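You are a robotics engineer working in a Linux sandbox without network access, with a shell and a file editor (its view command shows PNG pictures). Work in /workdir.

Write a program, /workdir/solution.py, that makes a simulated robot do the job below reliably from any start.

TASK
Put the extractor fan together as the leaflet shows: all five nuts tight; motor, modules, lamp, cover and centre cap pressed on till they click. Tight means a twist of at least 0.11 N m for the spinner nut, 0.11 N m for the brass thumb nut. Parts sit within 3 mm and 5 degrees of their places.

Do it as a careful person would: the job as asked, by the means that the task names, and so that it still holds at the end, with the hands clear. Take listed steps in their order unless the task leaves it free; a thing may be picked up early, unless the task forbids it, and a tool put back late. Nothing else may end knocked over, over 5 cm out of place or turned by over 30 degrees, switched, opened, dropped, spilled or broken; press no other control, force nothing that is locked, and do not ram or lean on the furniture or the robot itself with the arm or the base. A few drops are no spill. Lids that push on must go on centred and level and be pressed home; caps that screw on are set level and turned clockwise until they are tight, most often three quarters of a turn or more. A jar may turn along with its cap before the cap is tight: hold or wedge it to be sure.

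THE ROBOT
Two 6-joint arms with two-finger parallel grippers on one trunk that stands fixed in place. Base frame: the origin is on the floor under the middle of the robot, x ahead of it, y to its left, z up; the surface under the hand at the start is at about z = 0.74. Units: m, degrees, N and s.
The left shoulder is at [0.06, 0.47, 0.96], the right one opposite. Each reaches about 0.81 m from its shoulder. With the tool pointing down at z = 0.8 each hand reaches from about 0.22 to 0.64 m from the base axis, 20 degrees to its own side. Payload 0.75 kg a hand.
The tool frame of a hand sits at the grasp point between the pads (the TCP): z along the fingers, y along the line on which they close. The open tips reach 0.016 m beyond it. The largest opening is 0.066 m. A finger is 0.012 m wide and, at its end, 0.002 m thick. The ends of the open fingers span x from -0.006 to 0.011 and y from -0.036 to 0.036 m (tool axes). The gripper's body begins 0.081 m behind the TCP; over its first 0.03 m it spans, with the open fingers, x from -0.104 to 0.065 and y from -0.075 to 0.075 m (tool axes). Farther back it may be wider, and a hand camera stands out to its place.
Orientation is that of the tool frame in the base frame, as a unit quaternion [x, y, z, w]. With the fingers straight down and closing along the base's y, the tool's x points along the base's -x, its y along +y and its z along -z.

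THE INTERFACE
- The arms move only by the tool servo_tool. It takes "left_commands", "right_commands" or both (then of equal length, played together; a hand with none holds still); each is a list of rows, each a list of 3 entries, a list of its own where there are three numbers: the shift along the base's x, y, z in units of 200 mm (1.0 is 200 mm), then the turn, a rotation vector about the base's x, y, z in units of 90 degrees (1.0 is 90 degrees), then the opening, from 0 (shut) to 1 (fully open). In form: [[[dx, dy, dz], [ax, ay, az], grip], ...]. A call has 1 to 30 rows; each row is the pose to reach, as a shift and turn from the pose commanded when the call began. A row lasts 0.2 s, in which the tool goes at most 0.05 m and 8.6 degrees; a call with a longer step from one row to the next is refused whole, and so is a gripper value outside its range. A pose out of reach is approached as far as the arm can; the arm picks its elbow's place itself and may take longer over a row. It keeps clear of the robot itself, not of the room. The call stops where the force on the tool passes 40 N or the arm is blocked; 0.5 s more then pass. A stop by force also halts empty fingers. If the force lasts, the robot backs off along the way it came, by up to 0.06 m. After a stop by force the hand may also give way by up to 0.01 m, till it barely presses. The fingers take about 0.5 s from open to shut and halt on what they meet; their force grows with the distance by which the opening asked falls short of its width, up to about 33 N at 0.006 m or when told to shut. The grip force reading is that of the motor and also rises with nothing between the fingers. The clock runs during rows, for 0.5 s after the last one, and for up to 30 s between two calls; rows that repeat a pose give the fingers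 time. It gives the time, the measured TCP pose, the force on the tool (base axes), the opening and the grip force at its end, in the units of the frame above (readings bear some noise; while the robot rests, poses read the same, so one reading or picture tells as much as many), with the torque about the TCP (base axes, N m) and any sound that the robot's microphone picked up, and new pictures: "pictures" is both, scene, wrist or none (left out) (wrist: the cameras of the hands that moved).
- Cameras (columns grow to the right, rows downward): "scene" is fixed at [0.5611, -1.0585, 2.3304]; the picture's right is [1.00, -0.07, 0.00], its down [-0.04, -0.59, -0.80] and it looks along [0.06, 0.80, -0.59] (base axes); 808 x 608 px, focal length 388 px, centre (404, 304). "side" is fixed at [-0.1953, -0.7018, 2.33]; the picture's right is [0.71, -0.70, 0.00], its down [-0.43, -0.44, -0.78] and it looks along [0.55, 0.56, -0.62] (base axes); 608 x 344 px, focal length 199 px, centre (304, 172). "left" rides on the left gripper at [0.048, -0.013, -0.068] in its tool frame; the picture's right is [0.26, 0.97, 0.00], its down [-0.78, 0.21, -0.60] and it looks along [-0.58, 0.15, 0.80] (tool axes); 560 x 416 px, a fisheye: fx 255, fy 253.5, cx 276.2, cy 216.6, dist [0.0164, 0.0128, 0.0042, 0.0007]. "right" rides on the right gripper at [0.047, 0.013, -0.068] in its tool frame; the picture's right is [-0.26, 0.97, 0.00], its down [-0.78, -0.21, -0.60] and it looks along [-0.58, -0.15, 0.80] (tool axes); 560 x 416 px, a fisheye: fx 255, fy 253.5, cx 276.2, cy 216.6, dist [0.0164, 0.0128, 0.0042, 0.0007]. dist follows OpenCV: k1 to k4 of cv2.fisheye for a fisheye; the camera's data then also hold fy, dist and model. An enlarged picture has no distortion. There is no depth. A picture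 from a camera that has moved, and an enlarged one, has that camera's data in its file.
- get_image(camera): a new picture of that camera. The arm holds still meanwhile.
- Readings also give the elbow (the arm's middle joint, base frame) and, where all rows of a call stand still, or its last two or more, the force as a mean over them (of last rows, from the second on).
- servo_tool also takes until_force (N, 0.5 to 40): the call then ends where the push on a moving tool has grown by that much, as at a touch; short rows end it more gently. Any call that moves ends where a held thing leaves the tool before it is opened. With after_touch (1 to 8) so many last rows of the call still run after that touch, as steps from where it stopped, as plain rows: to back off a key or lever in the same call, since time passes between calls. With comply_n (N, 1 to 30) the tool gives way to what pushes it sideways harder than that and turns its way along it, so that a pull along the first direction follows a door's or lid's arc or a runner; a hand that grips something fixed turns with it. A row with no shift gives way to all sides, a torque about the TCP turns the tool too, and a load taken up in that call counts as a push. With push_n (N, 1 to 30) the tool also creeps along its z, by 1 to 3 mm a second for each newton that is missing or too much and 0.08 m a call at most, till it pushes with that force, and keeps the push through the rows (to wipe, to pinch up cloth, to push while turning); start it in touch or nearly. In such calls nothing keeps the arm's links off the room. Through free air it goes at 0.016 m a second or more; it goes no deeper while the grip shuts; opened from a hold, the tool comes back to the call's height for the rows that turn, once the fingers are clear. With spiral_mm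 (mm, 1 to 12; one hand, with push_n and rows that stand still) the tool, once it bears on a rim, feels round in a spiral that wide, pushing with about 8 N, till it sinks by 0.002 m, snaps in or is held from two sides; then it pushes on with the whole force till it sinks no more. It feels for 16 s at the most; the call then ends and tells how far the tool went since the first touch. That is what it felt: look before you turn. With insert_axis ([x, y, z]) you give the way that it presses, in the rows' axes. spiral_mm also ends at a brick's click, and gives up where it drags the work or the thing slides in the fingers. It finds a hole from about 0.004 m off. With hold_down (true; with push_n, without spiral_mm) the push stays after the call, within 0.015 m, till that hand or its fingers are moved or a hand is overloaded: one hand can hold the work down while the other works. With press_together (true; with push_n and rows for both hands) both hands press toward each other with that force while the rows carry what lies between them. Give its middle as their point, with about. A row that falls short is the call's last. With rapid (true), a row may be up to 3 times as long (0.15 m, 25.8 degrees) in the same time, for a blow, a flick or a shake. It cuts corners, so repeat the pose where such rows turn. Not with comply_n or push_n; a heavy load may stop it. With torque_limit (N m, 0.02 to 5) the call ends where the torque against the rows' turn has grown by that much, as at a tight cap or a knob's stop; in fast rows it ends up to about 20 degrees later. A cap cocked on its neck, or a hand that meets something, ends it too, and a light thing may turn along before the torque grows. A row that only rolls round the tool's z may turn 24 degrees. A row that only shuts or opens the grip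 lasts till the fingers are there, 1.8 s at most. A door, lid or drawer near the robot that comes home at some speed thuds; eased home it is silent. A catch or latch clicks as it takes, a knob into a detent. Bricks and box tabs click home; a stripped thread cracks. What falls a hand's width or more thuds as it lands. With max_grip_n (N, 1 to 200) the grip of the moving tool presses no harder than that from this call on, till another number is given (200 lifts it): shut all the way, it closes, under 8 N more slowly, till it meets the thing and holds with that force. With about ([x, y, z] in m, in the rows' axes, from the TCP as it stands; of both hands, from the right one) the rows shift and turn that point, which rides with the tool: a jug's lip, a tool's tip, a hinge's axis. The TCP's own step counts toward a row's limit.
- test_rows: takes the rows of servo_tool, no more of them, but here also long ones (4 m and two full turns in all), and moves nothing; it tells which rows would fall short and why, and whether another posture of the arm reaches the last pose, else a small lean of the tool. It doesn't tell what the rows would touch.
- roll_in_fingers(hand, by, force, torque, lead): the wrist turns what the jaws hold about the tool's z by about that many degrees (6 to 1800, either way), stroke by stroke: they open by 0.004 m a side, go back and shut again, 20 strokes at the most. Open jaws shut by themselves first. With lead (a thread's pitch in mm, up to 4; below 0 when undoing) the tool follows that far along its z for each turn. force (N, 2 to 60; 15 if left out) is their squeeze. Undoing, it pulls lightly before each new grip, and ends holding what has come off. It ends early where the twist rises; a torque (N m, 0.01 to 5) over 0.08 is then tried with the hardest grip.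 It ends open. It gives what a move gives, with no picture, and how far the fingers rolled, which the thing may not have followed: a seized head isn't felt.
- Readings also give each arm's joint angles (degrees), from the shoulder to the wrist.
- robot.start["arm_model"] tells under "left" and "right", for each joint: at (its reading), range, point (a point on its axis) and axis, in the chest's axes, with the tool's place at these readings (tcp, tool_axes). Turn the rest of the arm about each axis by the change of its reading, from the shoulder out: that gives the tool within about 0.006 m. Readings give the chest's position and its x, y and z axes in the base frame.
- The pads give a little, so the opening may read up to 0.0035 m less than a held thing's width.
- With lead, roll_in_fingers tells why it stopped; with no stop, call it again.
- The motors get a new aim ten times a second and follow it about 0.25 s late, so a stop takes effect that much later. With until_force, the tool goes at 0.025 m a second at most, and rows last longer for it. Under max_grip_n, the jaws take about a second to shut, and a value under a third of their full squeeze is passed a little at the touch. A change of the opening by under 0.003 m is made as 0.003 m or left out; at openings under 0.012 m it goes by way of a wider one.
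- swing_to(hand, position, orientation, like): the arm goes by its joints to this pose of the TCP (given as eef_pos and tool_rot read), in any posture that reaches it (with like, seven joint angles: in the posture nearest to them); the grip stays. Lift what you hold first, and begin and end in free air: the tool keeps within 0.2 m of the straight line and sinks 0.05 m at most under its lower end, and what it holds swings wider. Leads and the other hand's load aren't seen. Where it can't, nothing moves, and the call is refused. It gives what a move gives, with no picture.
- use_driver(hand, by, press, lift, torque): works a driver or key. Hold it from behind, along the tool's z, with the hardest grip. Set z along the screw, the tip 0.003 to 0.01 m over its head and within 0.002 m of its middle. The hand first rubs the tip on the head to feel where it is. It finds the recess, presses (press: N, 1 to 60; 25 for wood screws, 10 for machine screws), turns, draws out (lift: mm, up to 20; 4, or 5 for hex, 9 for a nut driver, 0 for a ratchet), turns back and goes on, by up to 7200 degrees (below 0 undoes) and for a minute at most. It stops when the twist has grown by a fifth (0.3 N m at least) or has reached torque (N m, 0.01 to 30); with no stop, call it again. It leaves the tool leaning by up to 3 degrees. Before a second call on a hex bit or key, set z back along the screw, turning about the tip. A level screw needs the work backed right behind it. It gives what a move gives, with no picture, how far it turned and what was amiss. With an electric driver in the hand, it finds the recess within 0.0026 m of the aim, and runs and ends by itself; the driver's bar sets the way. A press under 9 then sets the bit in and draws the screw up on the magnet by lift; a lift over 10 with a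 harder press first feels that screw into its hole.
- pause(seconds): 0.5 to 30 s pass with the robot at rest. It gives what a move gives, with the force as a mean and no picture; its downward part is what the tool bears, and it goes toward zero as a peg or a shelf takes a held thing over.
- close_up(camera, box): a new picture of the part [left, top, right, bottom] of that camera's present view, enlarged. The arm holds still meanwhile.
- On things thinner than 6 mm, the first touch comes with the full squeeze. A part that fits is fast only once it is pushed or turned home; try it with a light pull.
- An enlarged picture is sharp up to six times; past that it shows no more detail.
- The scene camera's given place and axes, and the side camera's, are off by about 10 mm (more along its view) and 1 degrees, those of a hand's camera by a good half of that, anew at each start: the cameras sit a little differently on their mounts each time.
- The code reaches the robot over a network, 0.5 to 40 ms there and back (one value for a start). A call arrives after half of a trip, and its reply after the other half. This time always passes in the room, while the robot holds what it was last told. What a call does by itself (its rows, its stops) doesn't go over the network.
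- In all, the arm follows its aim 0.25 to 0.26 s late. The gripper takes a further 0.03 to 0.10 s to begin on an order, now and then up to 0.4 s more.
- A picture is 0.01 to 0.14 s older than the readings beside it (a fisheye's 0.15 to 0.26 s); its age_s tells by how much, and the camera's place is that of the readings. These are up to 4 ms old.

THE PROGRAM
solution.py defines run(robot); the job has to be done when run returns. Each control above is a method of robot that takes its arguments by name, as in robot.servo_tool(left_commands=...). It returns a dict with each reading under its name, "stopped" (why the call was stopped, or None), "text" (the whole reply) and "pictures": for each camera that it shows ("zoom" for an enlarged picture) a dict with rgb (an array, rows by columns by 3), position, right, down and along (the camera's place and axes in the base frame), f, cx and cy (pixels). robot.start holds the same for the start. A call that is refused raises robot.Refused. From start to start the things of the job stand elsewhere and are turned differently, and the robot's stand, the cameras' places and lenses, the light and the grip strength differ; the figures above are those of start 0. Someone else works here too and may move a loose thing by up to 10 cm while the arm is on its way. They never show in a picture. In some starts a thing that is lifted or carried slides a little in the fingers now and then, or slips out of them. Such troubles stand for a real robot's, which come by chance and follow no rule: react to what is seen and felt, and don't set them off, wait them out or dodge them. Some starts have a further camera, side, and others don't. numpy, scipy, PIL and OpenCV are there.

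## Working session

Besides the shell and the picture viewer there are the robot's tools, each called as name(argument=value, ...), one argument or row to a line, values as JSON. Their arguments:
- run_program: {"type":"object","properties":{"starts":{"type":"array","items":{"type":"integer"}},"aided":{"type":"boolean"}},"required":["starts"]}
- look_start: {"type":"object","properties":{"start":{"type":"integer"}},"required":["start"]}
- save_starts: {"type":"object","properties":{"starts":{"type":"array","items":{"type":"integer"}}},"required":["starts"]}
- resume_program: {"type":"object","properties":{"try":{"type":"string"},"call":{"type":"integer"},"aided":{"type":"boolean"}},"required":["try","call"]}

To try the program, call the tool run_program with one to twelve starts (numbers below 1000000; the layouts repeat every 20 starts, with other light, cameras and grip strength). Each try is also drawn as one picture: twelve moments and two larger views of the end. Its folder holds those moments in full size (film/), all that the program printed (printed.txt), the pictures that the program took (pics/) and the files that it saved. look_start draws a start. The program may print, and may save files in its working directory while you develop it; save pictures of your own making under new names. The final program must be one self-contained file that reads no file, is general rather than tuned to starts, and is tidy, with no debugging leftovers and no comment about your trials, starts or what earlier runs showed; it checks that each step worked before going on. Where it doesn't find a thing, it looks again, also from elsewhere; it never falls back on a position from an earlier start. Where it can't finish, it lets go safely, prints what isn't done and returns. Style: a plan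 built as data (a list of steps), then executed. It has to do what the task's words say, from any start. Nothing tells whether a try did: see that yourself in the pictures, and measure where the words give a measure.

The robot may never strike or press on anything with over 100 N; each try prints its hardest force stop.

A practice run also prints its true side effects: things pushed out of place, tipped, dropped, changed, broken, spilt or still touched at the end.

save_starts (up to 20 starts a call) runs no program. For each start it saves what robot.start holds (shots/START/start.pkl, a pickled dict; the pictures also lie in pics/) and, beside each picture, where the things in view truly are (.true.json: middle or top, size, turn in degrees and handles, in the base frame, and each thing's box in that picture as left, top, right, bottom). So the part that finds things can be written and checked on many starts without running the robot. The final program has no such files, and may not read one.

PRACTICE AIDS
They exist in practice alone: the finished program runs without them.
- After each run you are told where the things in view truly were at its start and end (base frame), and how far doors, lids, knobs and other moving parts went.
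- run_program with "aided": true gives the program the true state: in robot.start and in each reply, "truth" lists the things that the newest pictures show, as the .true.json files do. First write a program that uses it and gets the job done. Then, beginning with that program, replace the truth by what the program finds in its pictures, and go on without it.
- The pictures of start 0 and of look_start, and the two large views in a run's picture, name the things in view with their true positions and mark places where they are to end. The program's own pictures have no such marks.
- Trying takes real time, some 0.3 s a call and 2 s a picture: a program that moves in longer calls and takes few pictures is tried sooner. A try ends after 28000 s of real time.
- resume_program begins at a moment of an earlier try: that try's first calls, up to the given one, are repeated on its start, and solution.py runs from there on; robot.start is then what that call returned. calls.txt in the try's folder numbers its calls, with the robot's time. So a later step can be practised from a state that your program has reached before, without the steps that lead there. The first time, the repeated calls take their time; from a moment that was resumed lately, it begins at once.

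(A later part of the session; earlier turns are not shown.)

run_program(
  starts=[190,210,120,122,123,124,129,131,133,136,139,148],
  aided=false,
)

```text
start 190: the program ran to its end; ended at 1322 s after 888 calls; force stops 0; side effects: none; picture: runs/059_start190/film.png
truly, at the start (base frame, m): fan housing middle [0.408, -0.056, 0.779], turned 174.0 degrees; impeller middle [0.383, 0.359, 0.761], turned -58.0 degrees; fan grille middle [0.547, 0.291, 0.761], turned -77.0 degrees; fan motor middle [0.371, 0.147, 0.78], turned -87.0 degrees; spinner nut middle [0.302, 0.098, 0.749], turned -97.0 degrees; timer module middle [0.328, -0.527, 0.751], turned -55.0 degrees; humidity sensor middle [0.39, -0.333, 0.764], turned 90.0 degrees; pilot lamp middle [0.514, -0.436, 0.761], turned 94.0 degrees; terminal cover middle [0.561, -0.373, 0.767], turned 105.0 degrees; brass thumb nut middle [0.332, 0.223, 0.755], turned -20.0 degrees; brass thumb nut middle [0.422, 0.237, 0.755], turned 131.0 degrees; brass thumb nut middle [0.468, -0.406, 0.755], turned -10.0 degrees; brass thumb nut middle [0.431, -0.391, 0.755], turned -89.0 degrees; brass centre cap middle [0.374, -0.235, 0.756], turned 146.0 degrees; fan fittings board middle [0.407, -0.368, 0.744], turned -90.0 degrees; fan parts board middle [0.423, 0.256, 0.744], turned -94.0 degrees
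truly, at the end (base frame, m): fan housing middle [0.339, -0.036, 0.779], turned -177.0 degrees; impeller middle [0.368, -0.034, 0.789], turned 172.0 degrees; fan grille middle [0.369, -0.035, 0.816], turned -87.0 degrees; fan motor middle [0.369, -0.034, 0.778], turned 170.0 degrees; spinner nut middle [0.369, -0.034, 0.81], turned 169.0 degrees; timer module middle [0.266, -0.082, 0.765], turned 3.0 degrees; humidity sensor middle [0.263, -0.032, 0.765], turned -177.0 degrees; pilot lamp middle [0.26, 0.018, 0.762], turned -175.0 degrees; terminal cover middle [0.264, -0.06, 0.768], turned -177.0 degrees; brass thumb nut middle [0.424, 0.027, 0.815], turned -44.0 degrees; brass thumb nut middle [0.308, 0.02, 0.815], turned 126.0 degrees; brass thumb nut middle [0.314, -0.095, 0.815], turned 82.0 degrees; brass thumb nut middle [0.43, -0.089, 0.815], turned 56.0 degrees; brass centre cap middle [0.369, -0.035, 0.83], turned 163.0 degrees; fan fittings board middle [0.407, -0.368, 0.744], turned -90.0 degrees; fan parts board middle [0.423, 0.256, 0.744], turned -94.0 degrees
END 1322.0

start 210: the program ran to its end; ended at 1327 s after 879 calls; force stops 0; side effects: none; picture: runs/059_start210/film.png
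truly, at the start (base frame, m): fan housing middle [0.408, -0.056, 0.779], turned 174.0 degrees; impeller middle [0.383, 0.359, 0.761], turned -58.0 degrees; fan grille middle [0.547, 0.291, 0.761], turned -77.0 degrees; fan motor middle [0.371, 0.147, 0.78], turned -87.0 degrees; spinner nut middle [0.302, 0.098, 0.749], turned -97.0 degrees; timer module middle [0.328, -0.527, 0.751], turned -55.0 degrees; humidity sensor middle [0.39, -0.333, 0.764], turned 90.0 degrees; pilot lamp middle [0.514, -0.436, 0.761], turned 94.0 degrees; terminal cover middle [0.561, -0.373, 0.767], turned 105.0 degrees; brass thumb nut middle [0.332, 0.223, 0.755], turned -20.0 degrees; brass thumb nut middle [0.422, 0.237, 0.755], turned 131.0 degrees; brass thumb nut middle [0.468, -0.406, 0.755], turned -10.0 degrees; brass thumb nut middle [0.431, -0.391, 0.755], turned -89.0 degrees; brass centre cap middle [0.374, -0.235, 0.756], turned 146.0 degrees; fan parts board middle [0.423, 0.256, 0.744], turned -94.0 degrees; fan fittings board middle [0.407, -0.369, 0.744], turned -90.0 degrees
truly, at the end (base frame, m): fan housing middle [0.334, -0.008, 0.779], turned -179.0 degrees; impeller middle [0.363, -0.008, 0.789], turned 170.0 degrees; fan grille middle [0.364, -0.009, 0.816], turned -89.0 degrees; fan motor middle [0.364, -0.008, 0.778], turned 168.0 degrees; spinner nut middle [0.364, -0.008, 0.81], turned -165.0 degrees; timer module middle [0.259, -0.051, 0.765], turned 1.0 degrees; humidity sensor middle [0.258, -0.001, 0.765], turned -179.0 degrees; pilot lamp middle [0.258, 0.049, 0.762], turned -177.0 degrees; terminal cover middle [0.259, -0.029, 0.768], turned -179.0 degrees; brass thumb nut middle [0.306, 0.05, 0.815], turned -18.0 degrees; brass thumb nut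 middle [0.422, 0.051, 0.815], turned 85.0 degrees; brass thumb nut middle [0.307, -0.066, 0.815], turned 77.0 degrees; brass thumb nut middle [0.423, -0.065, 0.815], turned 61.0 degrees; brass centre cap middle [0.364, -0.009, 0.83], turned 161.0 degrees; fan fittings board middle [0.407, -0.369, 0.744], turned -90.0 degrees; fan parts board middle [0.423, 0.255, 0.744], turned -94.0 degrees
END 1326.6

start 120: the program ran to its end; ended at 1310 s after 839 calls; force stops 0; side effects: none; picture: runs/059_start120/film.png
truly, at the start (base frame, m): fan housing middle [0.442, -0.027, 0.779], turned -2.0 degrees; impeller middle [0.349, 0.444, 0.761], turned 164.0 degrees; fan grille middle [0.486, 0.338, 0.761], turned 177.0 degrees; fan motor middle [0.321, 0.216, 0.78], turned -125.0 degrees; spinner nut middle [0.534, 0.189, 0.758], turned 126.0 degrees; timer module middle [0.4, -0.192, 0.764], turned 178.0 degrees; humidity sensor middle [0.322, -0.421, 0.764], turned -19.0 degrees; pilot lamp middle [0.528, -0.367, 0.761], turned 161.0 degrees; terminal cover middle [0.381, -0.351, 0.767], turned -99.0 degrees; brass thumb nut middle [0.354, 0.291, 0.755], turned 48.0 degrees; brass thumb nut middle [0.468, 0.169, 0.75], turned 173.0 degrees; brass thumb nut middle [0.531, -0.23, 0.755], turned 30.0 degrees; brass thumb nut middle [0.577, -0.34, 0.755], turned -90.0 degrees; brass centre cap middle [0.303, -0.175, 0.752], turned 33.0 degrees; fan parts board middle [0.435, 0.319, 0.744], turned -93.0 degrees; fan fittings board middle [0.433, -0.327, 0.744], turned -93.0 degrees
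truly, at the end (base frame, m): fan housing middle [0.317, -0.022, 0.779], turned -96.0 degrees; impeller middle [0.319, 0.009, 0.789], turned 109.0 degrees; fan grille middle [0.32, 0.007, 0.816], turned 85.0 degrees; fan motor middle [0.32, 0.008, 0.778], turned -146.0 degrees; spinner nut middle [0.32, 0.008, 0.81], turned -135.0 degrees; timer module middle [0.351, -0.102, 0.765], turned -96.0 degrees; pilot lamp middle [0.252, -0.092, 0.762], turned -144.0 degrees; terminal cover middle [0.33, -0.1, 0.768], turned -95.0 degrees; brass thumb nut middle [0.268, 0.071, 0.815], turned 85.0 degrees; brass thumb nut middle [0.384, 0.06, 0.815], turned 169.0 degrees; brass thumb nut middle [0.372, -0.056, 0.815], turned 43.0 degrees; brass centre cap middle [0.32, 0.007, 0.83], turned 46.0 degrees; fan fittings board middle [0.433, -0.327, 0.744], turned -93.0 degrees; fan parts board middle [0.435, 0.319, 0.744], turned -93.0 degrees
END 1310.3

start 122: the program ran to its end; ended at 1314 s after 865 calls; force stops 0; side effects: none; picture: runs/059_start122/film.png
truly, at the start (base frame, m): fan housing middle [0.386, 0.138, 0.779], turned -7.0 degrees; impeller middle [0.347, 0.528, 0.761], turned 7.0 degrees; fan grille middle [0.507, 0.549, 0.761], turned 92.0 degrees; fan motor middle [0.302, 0.284, 0.78], turned -159.0 degrees; spinner nut middle [0.455, 0.283, 0.758], turned -30.0 degrees; timer module middle [0.316, -0.394, 0.751], turned 92.0 degrees; humidity sensor middle [0.411, -0.209, 0.764], turned 92.0 degrees; pilot lamp middle [0.36, -0.162, 0.761], turned 49.0 degrees; terminal cover middle [0.307, -0.277, 0.767], turned -86.0 degrees; brass thumb nut middle [0.31, 0.388, 0.755], turned 74.0 degrees; brass thumb nut middle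 [0.515, 0.272, 0.751], turned -128.0 degrees; brass thumb nut middle [0.308, -0.335, 0.755], turned -170.0 degrees; brass thumb nut middle [0.529, -0.337, 0.755], turned -102.0 degrees; brass centre cap middle [0.553, -0.094, 0.752], turned 151.0 degrees; fan parts board middle [0.413, 0.414, 0.744], turned -89.0 degrees; fan fittings board middle [0.41, -0.233, 0.744], turned -93.0 degrees
truly, at the end (base frame, m): fan housing middle [0.324, -0.009, 0.779], turned 174.0 degrees; impeller middle [0.354, -0.014, 0.789], turned -80.0 degrees; fan grille middle [0.354, -0.013, 0.816], turned -6.0 degrees; fan motor middle [0.354, -0.013, 0.778], turned 164.0 degrees; spinner nut middle [0.354, -0.013, 0.81], turned 84.0 degrees; humidity sensor middle [0.25, 0.007, 0.765], turned 174.0 degrees; pilot lamp middle [0.255, 0.057, 0.762], turned 58.0 degrees; terminal cover middle [0.246, -0.021, 0.768], turned 174.0 degrees; brass thumb nut middle [0.418, 0.039, 0.815], turned 86.0 degrees; brass thumb nut middle [0.303, 0.052, 0.815], turned -136.0 degrees; brass thumb nut middle [0.405, -0.077, 0.815], turned -48.0 degrees; brass thumb nut middle [0.29, -0.064, 0.815], turned 4.0 degrees; brass centre cap middle [0.354, -0.013, 0.83], turned -133.0 degrees; fan parts board middle [0.413, 0.414, 0.744], turned -89.0 degrees; fan fittings board middle [0.409, -0.235, 0.744], turned -93.0 degrees
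END 1313.8

start 123: the program ran to its end; ended at 1313 s after 868 calls; force stops 0; side effects: none; picture: runs/059_start123/film.png
truly, at the start (base frame, m): fan housing middle [0.438, 0.001, 0.779], turned -74.0 degrees; impeller middle [0.442, 0.325, 0.761], turned 171.0 degrees; fan grille middle [0.578, 0.401, 0.761], turned -95.0 degrees; fan motor middle [0.338, 0.213, 0.78], turned 11.0 degrees; spinner nut middle [0.402, 0.452, 0.758], turned -137.0 degrees; timer module middle [0.468, -0.283, 0.764], turned 107.0 degrees; humidity sensor middle [0.304, -0.212, 0.764], turned 122.0 degrees; pilot lamp middle [0.289, -0.25, 0.761], turned 166.0 degrees; terminal cover middle [0.525, -0.46, 0.765], turned -129.0 degrees; brass thumb nut middle [0.322, 0.45, 0.755], turned 131.0 degrees; brass thumb nut middle [0.525, 0.213, 0.755], turned 90.0 degrees; brass thumb nut middle [0.554, -0.379, 0.755], turned -132.0 degrees; brass thumb nut middle [0.581, -0.218, 0.755], turned 108.0 degrees; brass centre cap middle [0.338, -0.357, 0.756], turned 31.0 degrees; fan fittings board middle [0.438, -0.315, 0.744], turned -86.0 degrees; fan leaflet middle [0.724, -0.09, 0.873], turned -89.0 degrees
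truly, at the end (base frame, m): fan housing middle [0.341, -0.039, 0.779], turned -95.0 degrees; impeller middle [0.343, -0.008, 0.789], turned 122.0 degrees; fan grille middle [0.345, -0.009, 0.816], turned -95.0 degrees; fan motor middle [0.344, -0.009, 0.778], turned -8.0 degrees; spinner nut middle [0.344, -0.009, 0.81], turned -111.0 degrees; timer module middle [0.376, -0.118, 0.765], turned 85.0 degrees; humidity sensor middle [0.326, -0.114, 0.765], turned 175.0 degrees; pilot lamp middle [0.276, -0.109, 0.762], turned -169.0 degrees; terminal cover middle [0.354, -0.116, 0.768], turned -96.0 degrees; brass thumb nut middle [0.291, 0.054, 0.815], turned -157.0 degrees; brass thumb nut middle [0.407, 0.044, 0.815], turned 72.0 degrees; brass thumb nut middle [0.396, -0.072, 0.815], turned -5.0 degrees; brass thumb nut middle [0.281, -0.061, 0.815], turned 33.0 degrees; brass centre cap middle [0.345, -0.009, 0.83], turned 72.0 degrees; fan parts board middle [0.447, 0.324, 0.744], turned -89.0 degrees; fan fittings board middle [0.438, -0.315, 0.744], turned -86.0 degrees
END 1313.1

start 124: the program ran to its end; ended at 1536 s after 1035 calls; force stops 0; side effects: none; picture: runs/059_start124/film.png
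truly, at the start (base frame, m): fan housing middle [0.441, 0.122, 0.779], turned -15.0 degrees; impeller middle [0.363, 0.561, 0.761], turned 69.0 degrees; fan grille middle [0.575, 0.505, 0.76], turned 179.0 degrees; fan motor middle [0.466, 0.332, 0.78], turned -166.0 degrees; spinner nut middle [0.276, 0.319, 0.753], turned -1.0 degrees; timer module middle [0.346, -0.305, 0.762], turned -137.0 degrees; humidity sensor middle [0.286, -0.291, 0.764], turned -178.0 degrees; pilot lamp middle [0.566, -0.101, 0.761], turned 34.0 degrees; terminal cover middle [0.509, -0.307, 0.764], turned 69.0 degrees; brass thumb nut middle [0.351, 0.442, 0.755], turned -75.0 degrees; brass thumb nut middle [0.389, 0.361, 0.755], turned 131.0 degrees; brass thumb nut middle [0.329, -0.172, 0.755], turned -175.0 degrees; brass thumb nut middle [0.59, -0.178, 0.746], turned -167.0 degrees; brass centre cap middle [0.474, -0.17, 0.756], turned 35.0 degrees; fan fittings board middle [0.419, -0.159, 0.744], turned -87.0 degrees; fan parts board middle [0.413, 0.464, 0.744], turned -90.0 degrees
truly, at the end (base frame, m): fan housing middle [0.364, 0.198, 0.779], turned -17.0 degrees; impeller middle [0.337, 0.207, 0.789], turned -4.0 degrees; fan grille middle [0.336, 0.207, 0.816], turned 163.0 degrees; fan motor middle [0.335, 0.207, 0.778], turned 161.0 degrees; spinner nut middle [0.335, 0.207, 0.81], turned -110.0 degrees; timer module middle [0.448, 0.216, 0.765], turned -17.0 degrees; humidity sensor middle [0.434, 0.169, 0.765], turned 73.0 degrees; pilot lamp middle [0.419, 0.121, 0.762], turned 71.0 degrees; terminal cover middle [0.442, 0.195, 0.768], turned 163.0 degrees; brass thumb nut middle [0.407, 0.246, 0.815], turned -103.0 degrees; brass thumb nut middle [0.262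, 0.169, 0.815], turned -109.0 degrees; brass thumb nut middle [0.296, 0.279, 0.815], turned -122.0 degrees; brass thumb nut middle [0.373, 0.135, 0.815], turned -93.0 degrees; brass centre cap middle [0.336, 0.207, 0.83], turned 30.0 degrees; fan parts board middle [0.413, 0.464, 0.744], turned -90.0 degrees; fan fittings board middle [0.419, -0.159, 0.744], turned -87.0 degrees
thumb nut: the thumb nut did not get tight; trying again
END 1535.9

start 129: the program ran to its end; ended at 1240 s after 852 calls; force stops 0; side effects: none; picture: runs/059_start129/film.png
truly, at the start (base frame, m): fan housing middle [0.505, 0.037, 0.779], turned -95.0 degrees; impeller middle [0.427, 0.428, 0.761], turned 6.0 degrees; fan grille middle [0.618, 0.362, 0.761], turned -32.0 degrees; fan motor middle [0.429, 0.208, 0.776], turned -109.0 degrees; spinner nut middle [0.542, 0.205, 0.749], turned -95.0 degrees; timer module middle [0.318, -0.391, 0.764], turned 139.0 degrees; humidity sensor middle [0.519, -0.315, 0.764], turned -170.0 degrees; pilot lamp middle [0.375, -0.343, 0.761], turned -171.0 degrees; terminal cover middle [0.586, -0.286, 0.767], turned 1.0 degrees; brass thumb nut middle [0.492, 0.233, 0.755], turned -9.0 degrees; brass thumb nut middle [0.426, 0.335, 0.755], turned 89.0 degrees; brass thumb nut middle [0.361, -0.216, 0.755], turned -9.0 degrees; brass thumb nut middle [0.361, -0.41, 0.75], turned -8.0 degrees; brass centre cap middle [0.431, -0.144, 0.756], turned 4.0 degrees; fan fittings board middle [0.458, -0.274, 0.744], turned -95.0 degrees; fan parts board middle [0.471, 0.362, 0.744], turned -92.0 degrees
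truly, at the end (base frame, m): fan housing middle [0.405, -0.019, 0.779], turned -175.0 degrees; impeller middle [0.434, -0.018, 0.789], turned -136.0 degrees; fan grille middle [0.436, -0.017, 0.816], turned -175.0 degrees; fan motor middle [0.435, -0.017, 0.778], turned 162.0 degrees; spinner nut middle [0.435, -0.017, 0.81], turned 170.0 degrees; timer module middle [0.333, -0.068, 0.765], turned -175.0 degrees; humidity sensor middle [0.329, -0.018, 0.765], turned -175.0 degrees; pilot lamp middle [0.325, 0.032, 0.762], turned 161.0 degrees; terminal cover middle [0.331, -0.046, 0.768], turned 5.0 degrees; brass thumb nut middle [0.488, 0.046, 0.815], turned -77.0 degrees; brass thumb nut middle [0.498, -0.07, 0.815], turned -22.0 degrees; brass thumb nut middle [0.372, 0.036, 0.815], turned -17.0 degrees; brass centre cap middle [0.436, -0.017, 0.83], turned 9.0 degrees; fan parts board middle [0.471, 0.362, 0.744], turned -92.0 degrees; fan fittings board middle [0.458, -0.274, 0.744], turned -95.0 degrees
END 1240.1

start 131: the program ran to its end; ended at 1240 s after 847 calls; force stops 0; side effects: none; picture: runs/059_start131/film.png
truly, at the start (base frame, m): fan housing middle [0.491, -0.025, 0.779], turned 91.0 degrees; impeller middle [0.342, 0.305, 0.761], turned -10.0 degrees; fan grille middle [0.535, 0.415, 0.761], turned 29.0 degrees; fan motor middle [0.317, 0.161, 0.776], turned -76.0 degrees; spinner nut middle [0.469, 0.18, 0.758], turned 112.0 degrees; timer module middle [0.507, -0.46, 0.764], turned 176.0 degrees; humidity sensor middle [0.614, -0.355, 0.751], turned 154.0 degrees; pilot lamp middle [0.552, -0.422, 0.761], turned 37.0 degrees; terminal cover middle [0.312, -0.449, 0.765], turned 160.0 degrees;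 brass thumb nut middle [0.38, 0.22, 0.755], turned 118.0 degrees; brass thumb nut middle [0.381, 0.463, 0.75], turned 169.0 degrees; brass thumb nut middle [0.444, -0.234, 0.755], turned 30.0 degrees; brass thumb nut middle [0.341, -0.273, 0.755], turned -25.0 degrees; brass centre cap middle [0.383, -0.335, 0.756], turned -23.0 degrees; fan fittings board middle [0.431, -0.32, 0.744], turned -100.0 degrees; fan parts board middle [0.402, 0.313, 0.744], turned -90.0 degrees
truly, at the end (base frame, m): fan housing middle [0.314, -0.027, 0.779], turned -93.0 degrees; impeller middle [0.317, 0.002, 0.789], turned -47.0 degrees; fan grille middle [0.316, 0.002, 0.816], turned -3.0 degrees; fan motor middle [0.316, 0.003, 0.778], turned -79.0 degrees; spinner nut middle [0.316, 0.003, 0.81], turned 105.0 degrees; timer module middle [0.353, -0.105, 0.765], turned -92.0 degrees; pilot lamp middle [0.253, -0.1, 0.762], turned 94.0 degrees; terminal cover middle [0.331, -0.104, 0.768], turned -93.0 degrees; brass thumb nut middle [0.26, 0.063, 0.815], turned 91.0 degrees; brass thumb nut middle [0.376, 0.058, 0.815], turned -116.0 degrees; brass thumb nut middle [0.255, -0.052, 0.815], turned 178.0 degrees; brass thumb nut middle [0.371, -0.058, 0.815], turned -51.0 degrees; brass centre cap middle [0.316, 0.002, 0.83], turned 18.0 degrees; fan parts board middle [0.402, 0.313, 0.744], turned -90.0 degrees; fan fittings board middle [0.431, -0.32, 0.744], turned -100.0 degrees
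END 1240.4

start 133: the program ran to its end; ended at 1191 s after 824 calls; force stops 0; side effects: none; picture: runs/059_start133/film.png
truly, at the start (base frame, m): fan housing middle [0.442, -0.018, 0.779], turned -104.0 degrees; impeller middle [0.337, 0.275, 0.761], turned -96.0 degrees; fan grille middle [0.548, 0.353, 0.761], turned 103.0 degrees; fan motor middle [0.322, 0.176, 0.78], turned -171.0 degrees; spinner nut middle [0.408, 0.359, 0.758], turned -70.0 degrees; timer module middle [0.304, -0.348, 0.764], turned 28.0 degrees; humidity sensor middle [0.551, -0.202, 0.764], turned 101.0 degrees; pilot lamp middle [0.482, -0.294, 0.761], turned -129.0 degrees; terminal cover middle [0.564, -0.343, 0.767], turned -125.0 degrees; brass thumb nut middle [0.546, 0.237, 0.755], turned 92.0 degrees; brass thumb nut middle [0.467, 0.176, 0.755], turned -84.0 degrees; brass thumb nut middle [0.315, -0.43, 0.755], turned -100.0 degrees; brass thumb nut middle [0.386, -0.289, 0.755], turned 46.0 degrees; brass centre cap middle [0.535, -0.436, 0.756], turned -19.0 degrees; fan fittings board middle [0.419, -0.333, 0.744], turned -87.0 degrees; fan parts board middle [0.438, 0.279, 0.744], turned -89.0 degrees
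truly, at the end (base frame, m): fan housing middle [0.33, -0.025, 0.779], turned -97.0 degrees; impeller middle [0.332, 0.003, 0.789], turned -122.0 degrees; fan grille middle [0.333, 0.004, 0.816], turned 83.0 degrees; fan motor middle [0.333, 0.005, 0.778], turned -177.0 degrees; spinner nut middle [0.333, 0.005, 0.81], turned 0.0 degrees; timer module middle [0.362, -0.105, 0.765], turned 83.0 degrees; pilot lamp middle [0.263, -0.093, 0.762], turned -77.0 degrees; terminal cover middle [0.34, -0.103, 0.768], turned -97.0 degrees; brass thumb nut middle [0.283, 0.07, 0.815], turned 75.0 degrees; brass thumb nut middle [0.398, 0.055, 0.815], turned -102.0 degrees; brass thumb nut middle [0.269, -0.045, 0.815], turned 156.0 degrees; brass thumb nut middle [0.384, -0.06, 0.815], turned 86.0 degrees; brass centre cap middle [0.333, 0.004, 0.83], turned 34.0 degrees; fan fittings board middle [0.419, -0.333, 0.744], turned -87.0 degrees; fan parts board middle [0.438, 0.279, 0.744], turned -89.0 degrees
END 1191.0

start 136: the program ran to its end; ended at 1296 s after 905 calls; force stops 0; side effects: none; picture: runs/059_start136/film.png
truly, at the start (base frame, m): fan housing middle [0.399, 0.012, 0.779], turned -5.0 degrees; impeller middle [0.325, 0.331, 0.761], turned 70.0 degrees; fan grille middle [0.53, 0.5, 0.761], turned 25.0 degrees; fan motor middle [0.467, 0.313, 0.78], turned 165.0 degrees; spinner nut middle [0.533, 0.272, 0.758], turned -61.0 degrees; timer module middle [0.49, -0.292, 0.764], turned 169.0 degrees; humidity sensor middle [0.479, -0.121, 0.751], turned -125.0 degrees; pilot lamp middle [0.535, -0.227, 0.761], turned -126.0 degrees; terminal cover middle [0.321, -0.412, 0.767], turned -129.0 degrees; brass thumb nut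 middle [0.442, 0.207, 0.746], turned 32.0 degrees; brass thumb nut middle [0.412, 0.434, 0.755], turned -27.0 degrees; brass thumb nut middle [0.415, -0.346, 0.755], turned -53.0 degrees; brass thumb nut middle [0.529, -0.34, 0.755], turned 29.0 degrees; brass centre cap middle [0.352, -0.31, 0.756], turned -89.0 degrees; fan fittings board middle [0.389, -0.282, 0.744], turned -89.0 degrees; fan parts board middle [0.383, 0.397, 0.744], turned -88.0 degrees
truly, at the end (base frame, m): fan housing middle [0.3, -0.036, 0.779], turned -81.0 degrees; impeller middle [0.297, -0.006, 0.789], turned 34.0 degrees; fan grille middle [0.296, -0.007, 0.816], turned 9.0 degrees; fan motor middle [0.296, -0.006, 0.778], turned 122.0 degrees; spinner nut middle [0.296, -0.006, 0.81], turned -124.0 degrees; pilot lamp middle [0.254, -0.12, 0.762], turned -89.0 degrees; terminal cover middle [0.332, -0.108, 0.768], turned -81.0 degrees; brass thumb nut middle [0.345, 0.06, 0.815], turned 31.0 degrees; brass thumb nut middle [0.23, 0.043, 0.815], turned -79.0 degrees; brass thumb nut middle [0.247, -0.072, 0.815], turned 43.0 degrees; brass thumb nut middle [0.362, -0.055, 0.815], turned 58.0 degrees; brass centre cap middle [0.296, -0.007, 0.83], turned -50.0 degrees; fan parts board middle [0.383, 0.397, 0.744], turned -88.0 degrees; fan fittings board middle [0.388, -0.285, 0.744], turned -88.0 degrees
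END 1295.5

start 139: the program ran to its end; ended at 1299 s after 898 calls; force stops 0; side effects: none; picture: runs/059_start139/film.png
truly, at the start (base frame, m): fan housing middle [0.418, 0.013, 0.779], turned -166.0 degrees; impeller middle [0.345, 0.45, 0.761], turned 112.0 degrees; fan grille middle [0.532, 0.427, 0.761], turned -10.0 degrees; fan motor middle [0.553, 0.157, 0.775], turned 91.0 degrees; spinner nut middle [0.327, 0.27, 0.758], turned -17.0 degrees; timer module middle [0.441, -0.235, 0.764], turned -161.0 degrees; humidity sensor middle [0.475, -0.353, 0.764], turned 145.0 degrees; pilot lamp middle [0.303, -0.458, 0.761], turned -105.0 degrees; terminal cover middle [0.539, -0.44, 0.767], turned 176.0 degrees; brass thumb nut middle [0.302, 0.359, 0.755], turned -77.0 degrees; brass thumb nut middle [0.534, 0.246, 0.755], turned 81.0 degrees; brass thumb nut middle [0.3, -0.343, 0.755], turned 158.0 degrees; brass thumb nut middle [0.566, -0.248, 0.755], turned -16.0 degrees; brass centre cap middle [0.355, -0.334, 0.756], turned 88.0 degrees; fan fittings board middle [0.427, -0.357, 0.744], turned -96.0 degrees; fan parts board middle [0.424, 0.33, 0.744], turned -97.0 degrees
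truly, at the end (base frame, m): fan housing middle [0.334, -0.013, 0.779], turned -87.0 degrees; impeller middle [0.333, 0.018, 0.789], turned 61.0 degrees; fan grille middle [0.332, 0.016, 0.816], turned -87.0 degrees; fan motor middle [0.332, 0.017, 0.778], turned -44.0 degrees; spinner nut middle [0.332, 0.017, 0.81], turned -131.0 degrees; timer module middle [0.38, -0.087, 0.765], turned -87.0 degrees; humidity sensor middle [0.33, -0.089, 0.765], turned -87.0 degrees; pilot lamp middle [0.28, -0.092, 0.762], turned -72.0 degrees; terminal cover middle [0.358, -0.088, 0.768], turned -87.0 degrees; brass thumb nut middle [0.387, 0.078, 0.815], turned -113.0 degrees; brass thumb nut middle [0.271, 0.072, 0.815], turned 99.0 degrees; brass thumb nut middle [0.393, -0.038, 0.815], turned 167.0 degrees; brass thumb nut middle [0.278, -0.044, 0.815], turned 72.0 degrees; brass centre cap middle [0.332, 0.016, 0.83], turned 121.0 degrees; fan fittings board middle [0.427, -0.357, 0.744], turned -96.0 degrees; fan parts board middle [0.424, 0.33, 0.744], turned -97.0 degrees
lamp: the lamp was not straight in the fingers; trying again
thumb nut: the thumb nut was not there to be gripped again; trying again
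END 1298.9

start 148: the program ran to its end; ended at 1340 s after 906 calls; force stops 0; side effects: none; picture: runs/059_start148/film.png
truly, at the start (base frame, m): fan housing middle [0.464, 0.065, 0.779], turned 26.0 degrees; impeller middle [0.324, 0.452, 0.761], turned 88.0 degrees; fan grille middle [0.483, 0.551, 0.761], turned -151.0 degrees; fan motor middle [0.327, 0.362, 0.78], turned 173.0 degrees; spinner nut middle [0.585, 0.311, 0.753], turned -10.0 degrees; timer module middle [0.382, -0.219, 0.764], turned 28.0 degrees; humidity sensor middle [0.36, -0.278, 0.764], turned 117.0 degrees; pilot lamp middle [0.269, -0.169, 0.761], turned 98.0 degrees; terminal cover middle [0.396, -0.368, 0.765], turned 118.0 degrees; brass thumb nut middle [0.441, 0.361, 0.755], turned -50.0 degrees; brass thumb nut middle [0.545, 0.305, 0.755], turned -159.0 degrees; brass thumb nut middle [0.517, -0.278, 0.755], turned 7.0 degrees; brass thumb nut middle [0.553, -0.122, 0.755], turned -140.0 degrees; brass centre cap middle [0.591, -0.229, 0.747], turned -58.0 degrees; fan fittings board middle [0.411, -0.216, 0.744], turned -89.0 degrees; fan parts board middle [0.421, 0.409, 0.744], turned -88.0 degrees
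truly, at the end (base frame, m): fan housing middle [0.339, 0.138, 0.779], turned -115.0 degrees; impeller middle [0.353, 0.166, 0.789], turned 50.0 degrees; fan grille middle [0.352, 0.165, 0.816], turned 154.0 degrees; fan motor middle [0.352, 0.165, 0.778], turned 150.0 degrees; spinner nut middle [0.352, 0.165, 0.81], turned -75.0 degrees; timer module middle [0.345, 0.051, 0.765], turned 64.0 degrees; humidity sensor middle [0.3, 0.073, 0.765], turned 64.0 degrees; pilot lamp middle [0.254, 0.094, 0.762], turned 178.0 degrees; terminal cover middle [0.325, 0.061, 0.768], turned -115.0 degrees; brass thumb nut middle [0.43, 0.193, 0.815], turned -69.0 degrees; brass thumb nut middle [0.325, 0.242, 0.815], turned -170.0 degrees; brass thumb nut middle [0.38, 0.088, 0.815], turned 76.0 degrees; brass thumb nut middle [0.275, 0.138, 0.815], turned -64.0 degrees; brass centre cap middle [0.352, 0.165, 0.83], turned 34.0 degrees; fan parts board middle [0.421, 0.409, 0.744], turned -88.0 degrees; fan fittings board middle [0.411, -0.216, 0.744], turned -89.0 degrees
END 1339.5
```

```bash
cd /workdir; cat dev/b.sh; grep "PROVOKE\|dragged" runs/059_start190/log.txt | cut -c1-200; grep -n -i "not get tight\|trouble\|again" runs/059_start124/log.txt | cut -c1-220 | head -20
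```

```text
#!/bin/bash
# build: library into dev/lib.py, and solution.py = library + given dev scripts
cd /workdir; cat $(ls src/s*.py | LC_ALL=C sort) > dev/lib.py; cat dev/lib.py "$@" > solution.py; python3 -m py_compile solution.py
  79  149   dragged right [397.6 -64.2 740. ] L0 h174 -> [307.6 -49.2 740. ] L0 h-86 got [313.  -52.4 739.9] L0 h-94 hold [21.6  0.  63. ] pitch 0
 271  425 PROVOKE True
 283  451   dragged right [307.7 -40.1 740. ] L0 h-95 -> [283.7 -18.6 740. ] L0 h-168 got [283.2 -22.  739.9] L0 h-168 hold [18.5 17.7 63. ] pitch 0
 294  468   dragged right [283.2 -22.  740. ] L0 h-168 -> [343.2 -22.  740. ] L0 h-168 got [340.7 -22.7 739.9] L0 h-171 hold [18.5 17.7 63. ] pitch 0
161: 276  435    > servo_tool snap stopped in row 3 (left hand): it sank and bears again, or is held from two sides; the commanded pose is now the measured one
162: 276  435    spiral ['the left tool went since the first touch: [0.0004, 0.0007, -0.0058]', 'heard: snap', 'stopped in row 3 (left hand): it sank and bears again, or is held from two sides; the commanded pose is now 
252: 470  719    > servo_tool  stopped in row 3 (left hand): it sank and bears again, or is held from two sides; the commanded pose is now the measured one
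253: 470  719    spiral ['the left tool went since the first touch: [-0.0004, 0.0003, -0.0055]', 'stopped in row 3 (left hand): it sank and bears again, or is held from two sides; the commanded pose is now the measured o
413: 871 1289 ## thumb nut: the thumb nut did not get tight; trying again
```

```bash
cd /workdir; wc -l src/*; cat src/s9_plan.py
```

```text
   128 src/s1_geometry.py
   281 src/s2_models.py
    69 src/s2_parts.py
   202 src/s3_vision.py
   214 src/s4_arm.py
   229 src/s5_motion.py
   135 src/s5b_find.py
   330 src/s6_bench.py
   141 src/s7_hands.py
   620 src/s8_fitter.py
    60 src/s9_plan.py
  2409 total
# --------------------------------------------------------------------------------------- plan

# The parts in the leaflet's order: seat on the housing, and the heights above it at which they enter and are inside.
FITTINGS = [
    ("press the motor in", Fitting(MOTOR, move(DUCT_X, 0, 6), 13.7, 5.0, clicks=True)),
    ("put the impeller on", Fitting(IMPELLER, move(DUCT_X, 0, 37), 32, 2.2)),
    ("tighten the spinner nut", Fitting(SPINNER, move(DUCT_X, 0, 61), 8, 7.0, thread=Thread(1.0, 5.4, 0.18))),
    ("press the lamp in", Fitting(LAMP, move(SOCKET_X, -58, PLATE_TOP), 7.3, 4.5, clicks=True)),
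    ("press the humidity sensor in", Fitting(SENSOR, move(SOCKET_X, -8, PLATE_TOP), 7.7, 4.9, clicks=True)),
    ("press the timer in", Fitting(TIMER, move(SOCKET_X, 42, PLATE_TOP), 7.7, 5.4, clicks=True)),
    ("press the cover on", Fitting(COVER, move(SOCKET_X, 20, PLATE_TOP), 7.7, 2.7, clicks=True, hover=38)),
    ("put the grille on", Fitting(GRILLE, move(DUCT_X, 0, 64.5), 13, 2.2)),
    *((f"tighten thumb nut {number}", Fitting(NUT, move(x, y, 69), 10, 6.0, thread=Thread(0.8, 4.4, 0.2)))
      for number, (x, y) in enumerate(STUDS, 1)),
    ("press the centre cap on", Fitting(CAP, move(DUCT_X, 0, 82.6), 5.4, 2.8, clicks=True)),
]

PLAN = [
    ("take over the arms", Fitter.take_over_arms, ()),
    ("calibrate the left arm", Fitter.calibrate, (LEFT,)),
    ("find the leaflet", Fitter.find_leaflet, ()),
    ("find the left board", Fitter.find_board, (LEFT,)),
    ("calibrate the right arm", Fitter.calibrate, (RIGHT,)),
    ("find the right board", Fitter.find_board, (RIGHT,)),
    ("find the parts", Fitter.find_parts, ()),
    ("bring the housing within reach", Fitter.bring_housing, ()),
    *((name, Fitter.fit_part, (fitting,)) for name, fitting in FITTINGS),
]

LAST_STEPS = [
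    ("clear the left hand", Fitter.clear_hand, (LEFT,)),
    ("clear the right hand", Fitter.clear_hand, (RIGHT,)),
]


def do_step(fitter, step):
    """Does a step, once more if it or one of its computations fails, and tells whether it is done."""
    name, action, arguments = step
    for _ in range(2):
        try:
            action(fitter, *arguments)
            print(f"done: {name}")
            return True
        except (Trouble, ValueError) as trouble:
            print(f"{name}: {trouble}")
    return False


def carry_out(fitter, plan):
    """Does the steps in their order up to one that fails, clears the hands in any case, and says what is left."""
    left_over = list(plan)
    while left_over and do_step(fitter, left_over[0]):
        left_over.pop(0)
    left_over += [step for step in LAST_STEPS if not do_step(fitter, step)]
    if left_over:
        print("not done: " + "; ".join(name for name, _, _ in left_over))


def run(robot):
    carry_out(Fitter(robot, [fitting for _, fitting in FITTINGS]), PLAN)
```

```bash
cd /workdir; sed -n 385,440p runs/059_start124/log.txt | cut -c1-240
```

```text
 804 1218    centre [-2.5 -1.6 -0.2] -> [-0.6 -0.2 -0.4] n 2
 807 1223    roll None -112 [-1.   4.5 -0.5] F 6.5 M 0.12 w 19.2
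 810 1226    centre [ 0.3 -3.1 -0. ] -> [-1.  -0.4 -0.7] n 1
 812 1227   housing 0.56 [-1.3  0.5  0.1] [0.  0.  1.1]
 814 1229    centre [-2.   1.6 -1. ] -> [-0.4  0.8 -0.8] n 2
 817 1232    > servo_tool  stopped in row 2 (left hand): the torque grew by the amount asked; the commanded pose is now the measured one
 818 1232    roll the torque grew -154 [-1.5  1.   0.9] F -4.7 M 0.08 w 18.9
 821 1235    centre [-0.6  2.7 -2.4] -> [-0.2  1.3 -0.6] n 1
 823 1236   housing 0.58 [ 4.8  2.3 -0.1] [-0.   0.  -4.6]
 826 1242    roll None -113 [0.  4.7 0.1] F 2.4 M 0.12 w 19.2
 829 1245    centre [-3.2 -2.3 -1.9] -> [-1.6 -0.  -0.9] n 1
 831 1246   housing 0.58 [-4.4 -3.1 -0. ] [ 0.  -0.   5.6]
 834 1250    > servo_tool  stopped in row 2 (left hand): the torque grew by the amount asked; the commanded pose is now the measured one
 835 1250    roll the torque grew -156 [-1.   1.7  0.4] F -2.0 M 0.25 w 18.9
 838 1253    centre [-2.4  2.4 -2.3] -> [-0.4  0.5 -0.6] n 1
 840 1254   housing 0.58 [5.6 2.4 0. ] [-0.  -0.  -4.3]
 843 1260    roll None -113 [-0.8  5.8  0.1] F 3.5 M 0.23 w 19.2
 846 1263    centre [-1.2 -3.6 -0.6] -> [-1.8 -0.9 -0.8] n 1
 848 1264   housing 0.59 [ 0.2 -0.2 -0. ] [-0.   0.  -0.7]
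 849 1265    centre [-2.3 -0.8 -0.9] -> [-1.1  0.6 -0.5] n 1
 852 1268    > servo_tool  stopped in row 2 (left hand): the torque grew by the amount asked; the commanded pose is now the measured one
 853 1269    roll the torque grew -157 [-1.3  1.2  1.2] F -5.0 M 0.02 w 18.9
 857 1272    centre [-1.6  2.5 -3. ] -> [ 0. -0. -0.] n 2
 859 1273   housing 0.59 [-0.1  0.1 -0.1] [ 0.  -0.   0.2]
 862 1278    roll None -113 [-0.7  5.1 -0.6] F 1.5 M 0.25 w 19.2
 866 1282   housing 0.58 [-3.9 -2.3  0.1] [ 0.  -0.   4.6]
 868 1284    centre [-2.7 -1.9 -0.2] -> [-0.2  0.3 -0.2] n 2
 871 1289    roll None -113 [-0.8  3.9 -0.4] F 1.6 M 0.2 w 19.2
 871 1289 ## thumb nut: the thumb nut did not get tight; trying again
 875 1297   housing 0.52 [ 5.3  2.5 -0.1] [ 0.   0.1 -5.1]
 877 1300   housing 0.47 [-0.3 -0.8 -0.1] [-0.  -0.  -0.1]
 877 1300   seated 0.63 [-0.9  0.1  0.3] L0 h0
 882 1311    settle True [ 0.9 -0.7  0.7] F 3.1 n 3
 884 1312   housing 0.60 [-4.7 -2.   0.1] [ 0.  -0.   4.5]
 887 1315    centre [-0.   2.3  1. ] -> [-0.1 -0.9  1.4] n 3
 890 1320    > servo_tool  stopped in row 6 (left hand): the torque grew by the amount asked; the commanded pose is now the measured one
 891 1321    roll the torque grew -126 [-0.7  5.8 -2. ] F -2.9 M 0.0 w 18.6
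 894 1324   housing 0.53 [5.  2.3 0. ] [-0.   0.  -4.6]
 894 1324   seated 0.66 [-0.3  0.1 -0.1] L1 h0
 894 1324 ## done: tighten thumb nut 3
 894 1324 == 19 tighten thumb nut 4 (real 2108 s, cpu 91)
 894 1324   hold left pitch 0 lean 0 w 20.0  0.1s
 896 1329   loose thumb nut 0.60 (other way 0.33) [342.3 445.4 748.6] L0 h0 moved [0.6 0.  0.3]
 896 1329   hold left pitch 0 lean 0 w 20.0  0.1s
 900 1333    settle True [ 0.3  0.3 -1. ] F 4.5 n 3
 901 1335   grab miss [ 0.5  0.4 -1. ] w 18.9
 903 1338   housing 0.51 [ 0.6 -0.2 -0. ] [ 0.1 -0.   0.3]
 903 1338   held 0.59 [ 0.9 -0.4 20.5] L0.6 slid [-0.1 -0.4 -0.5] [ 0.1  0.6 -0. ] w 18.9
 908 1344    settle True [ 0.3 -0.2  0.5] F 4.4 n 4
 913 1348    descend [ 0.3 -0.5 -4.8] F 12.1/11.0 n 5
 913 1348   inserted [-0.3  0.5  4.8] L0 h-0
 915 1354    roll None 159 [-1.2 -0.3  4.5] F 9.2 M 0.04 w 18.9
 919 1359   housing 0.51 [ 6.5 -3.1  0. ] [-0.  -0.   6.6]
 922 1366    roll None 159 [-0.4  0.5  3.8] F 6.6 M 0.04 w 18.9
 926 1372   housing 0.50 [-0.8  0.7  0. ] [-0.   0.  -0.7]
 928 1374    centre [-1.5  0.2 -1.3] -> [ 0.7 -0.2  0. ] n 2
```

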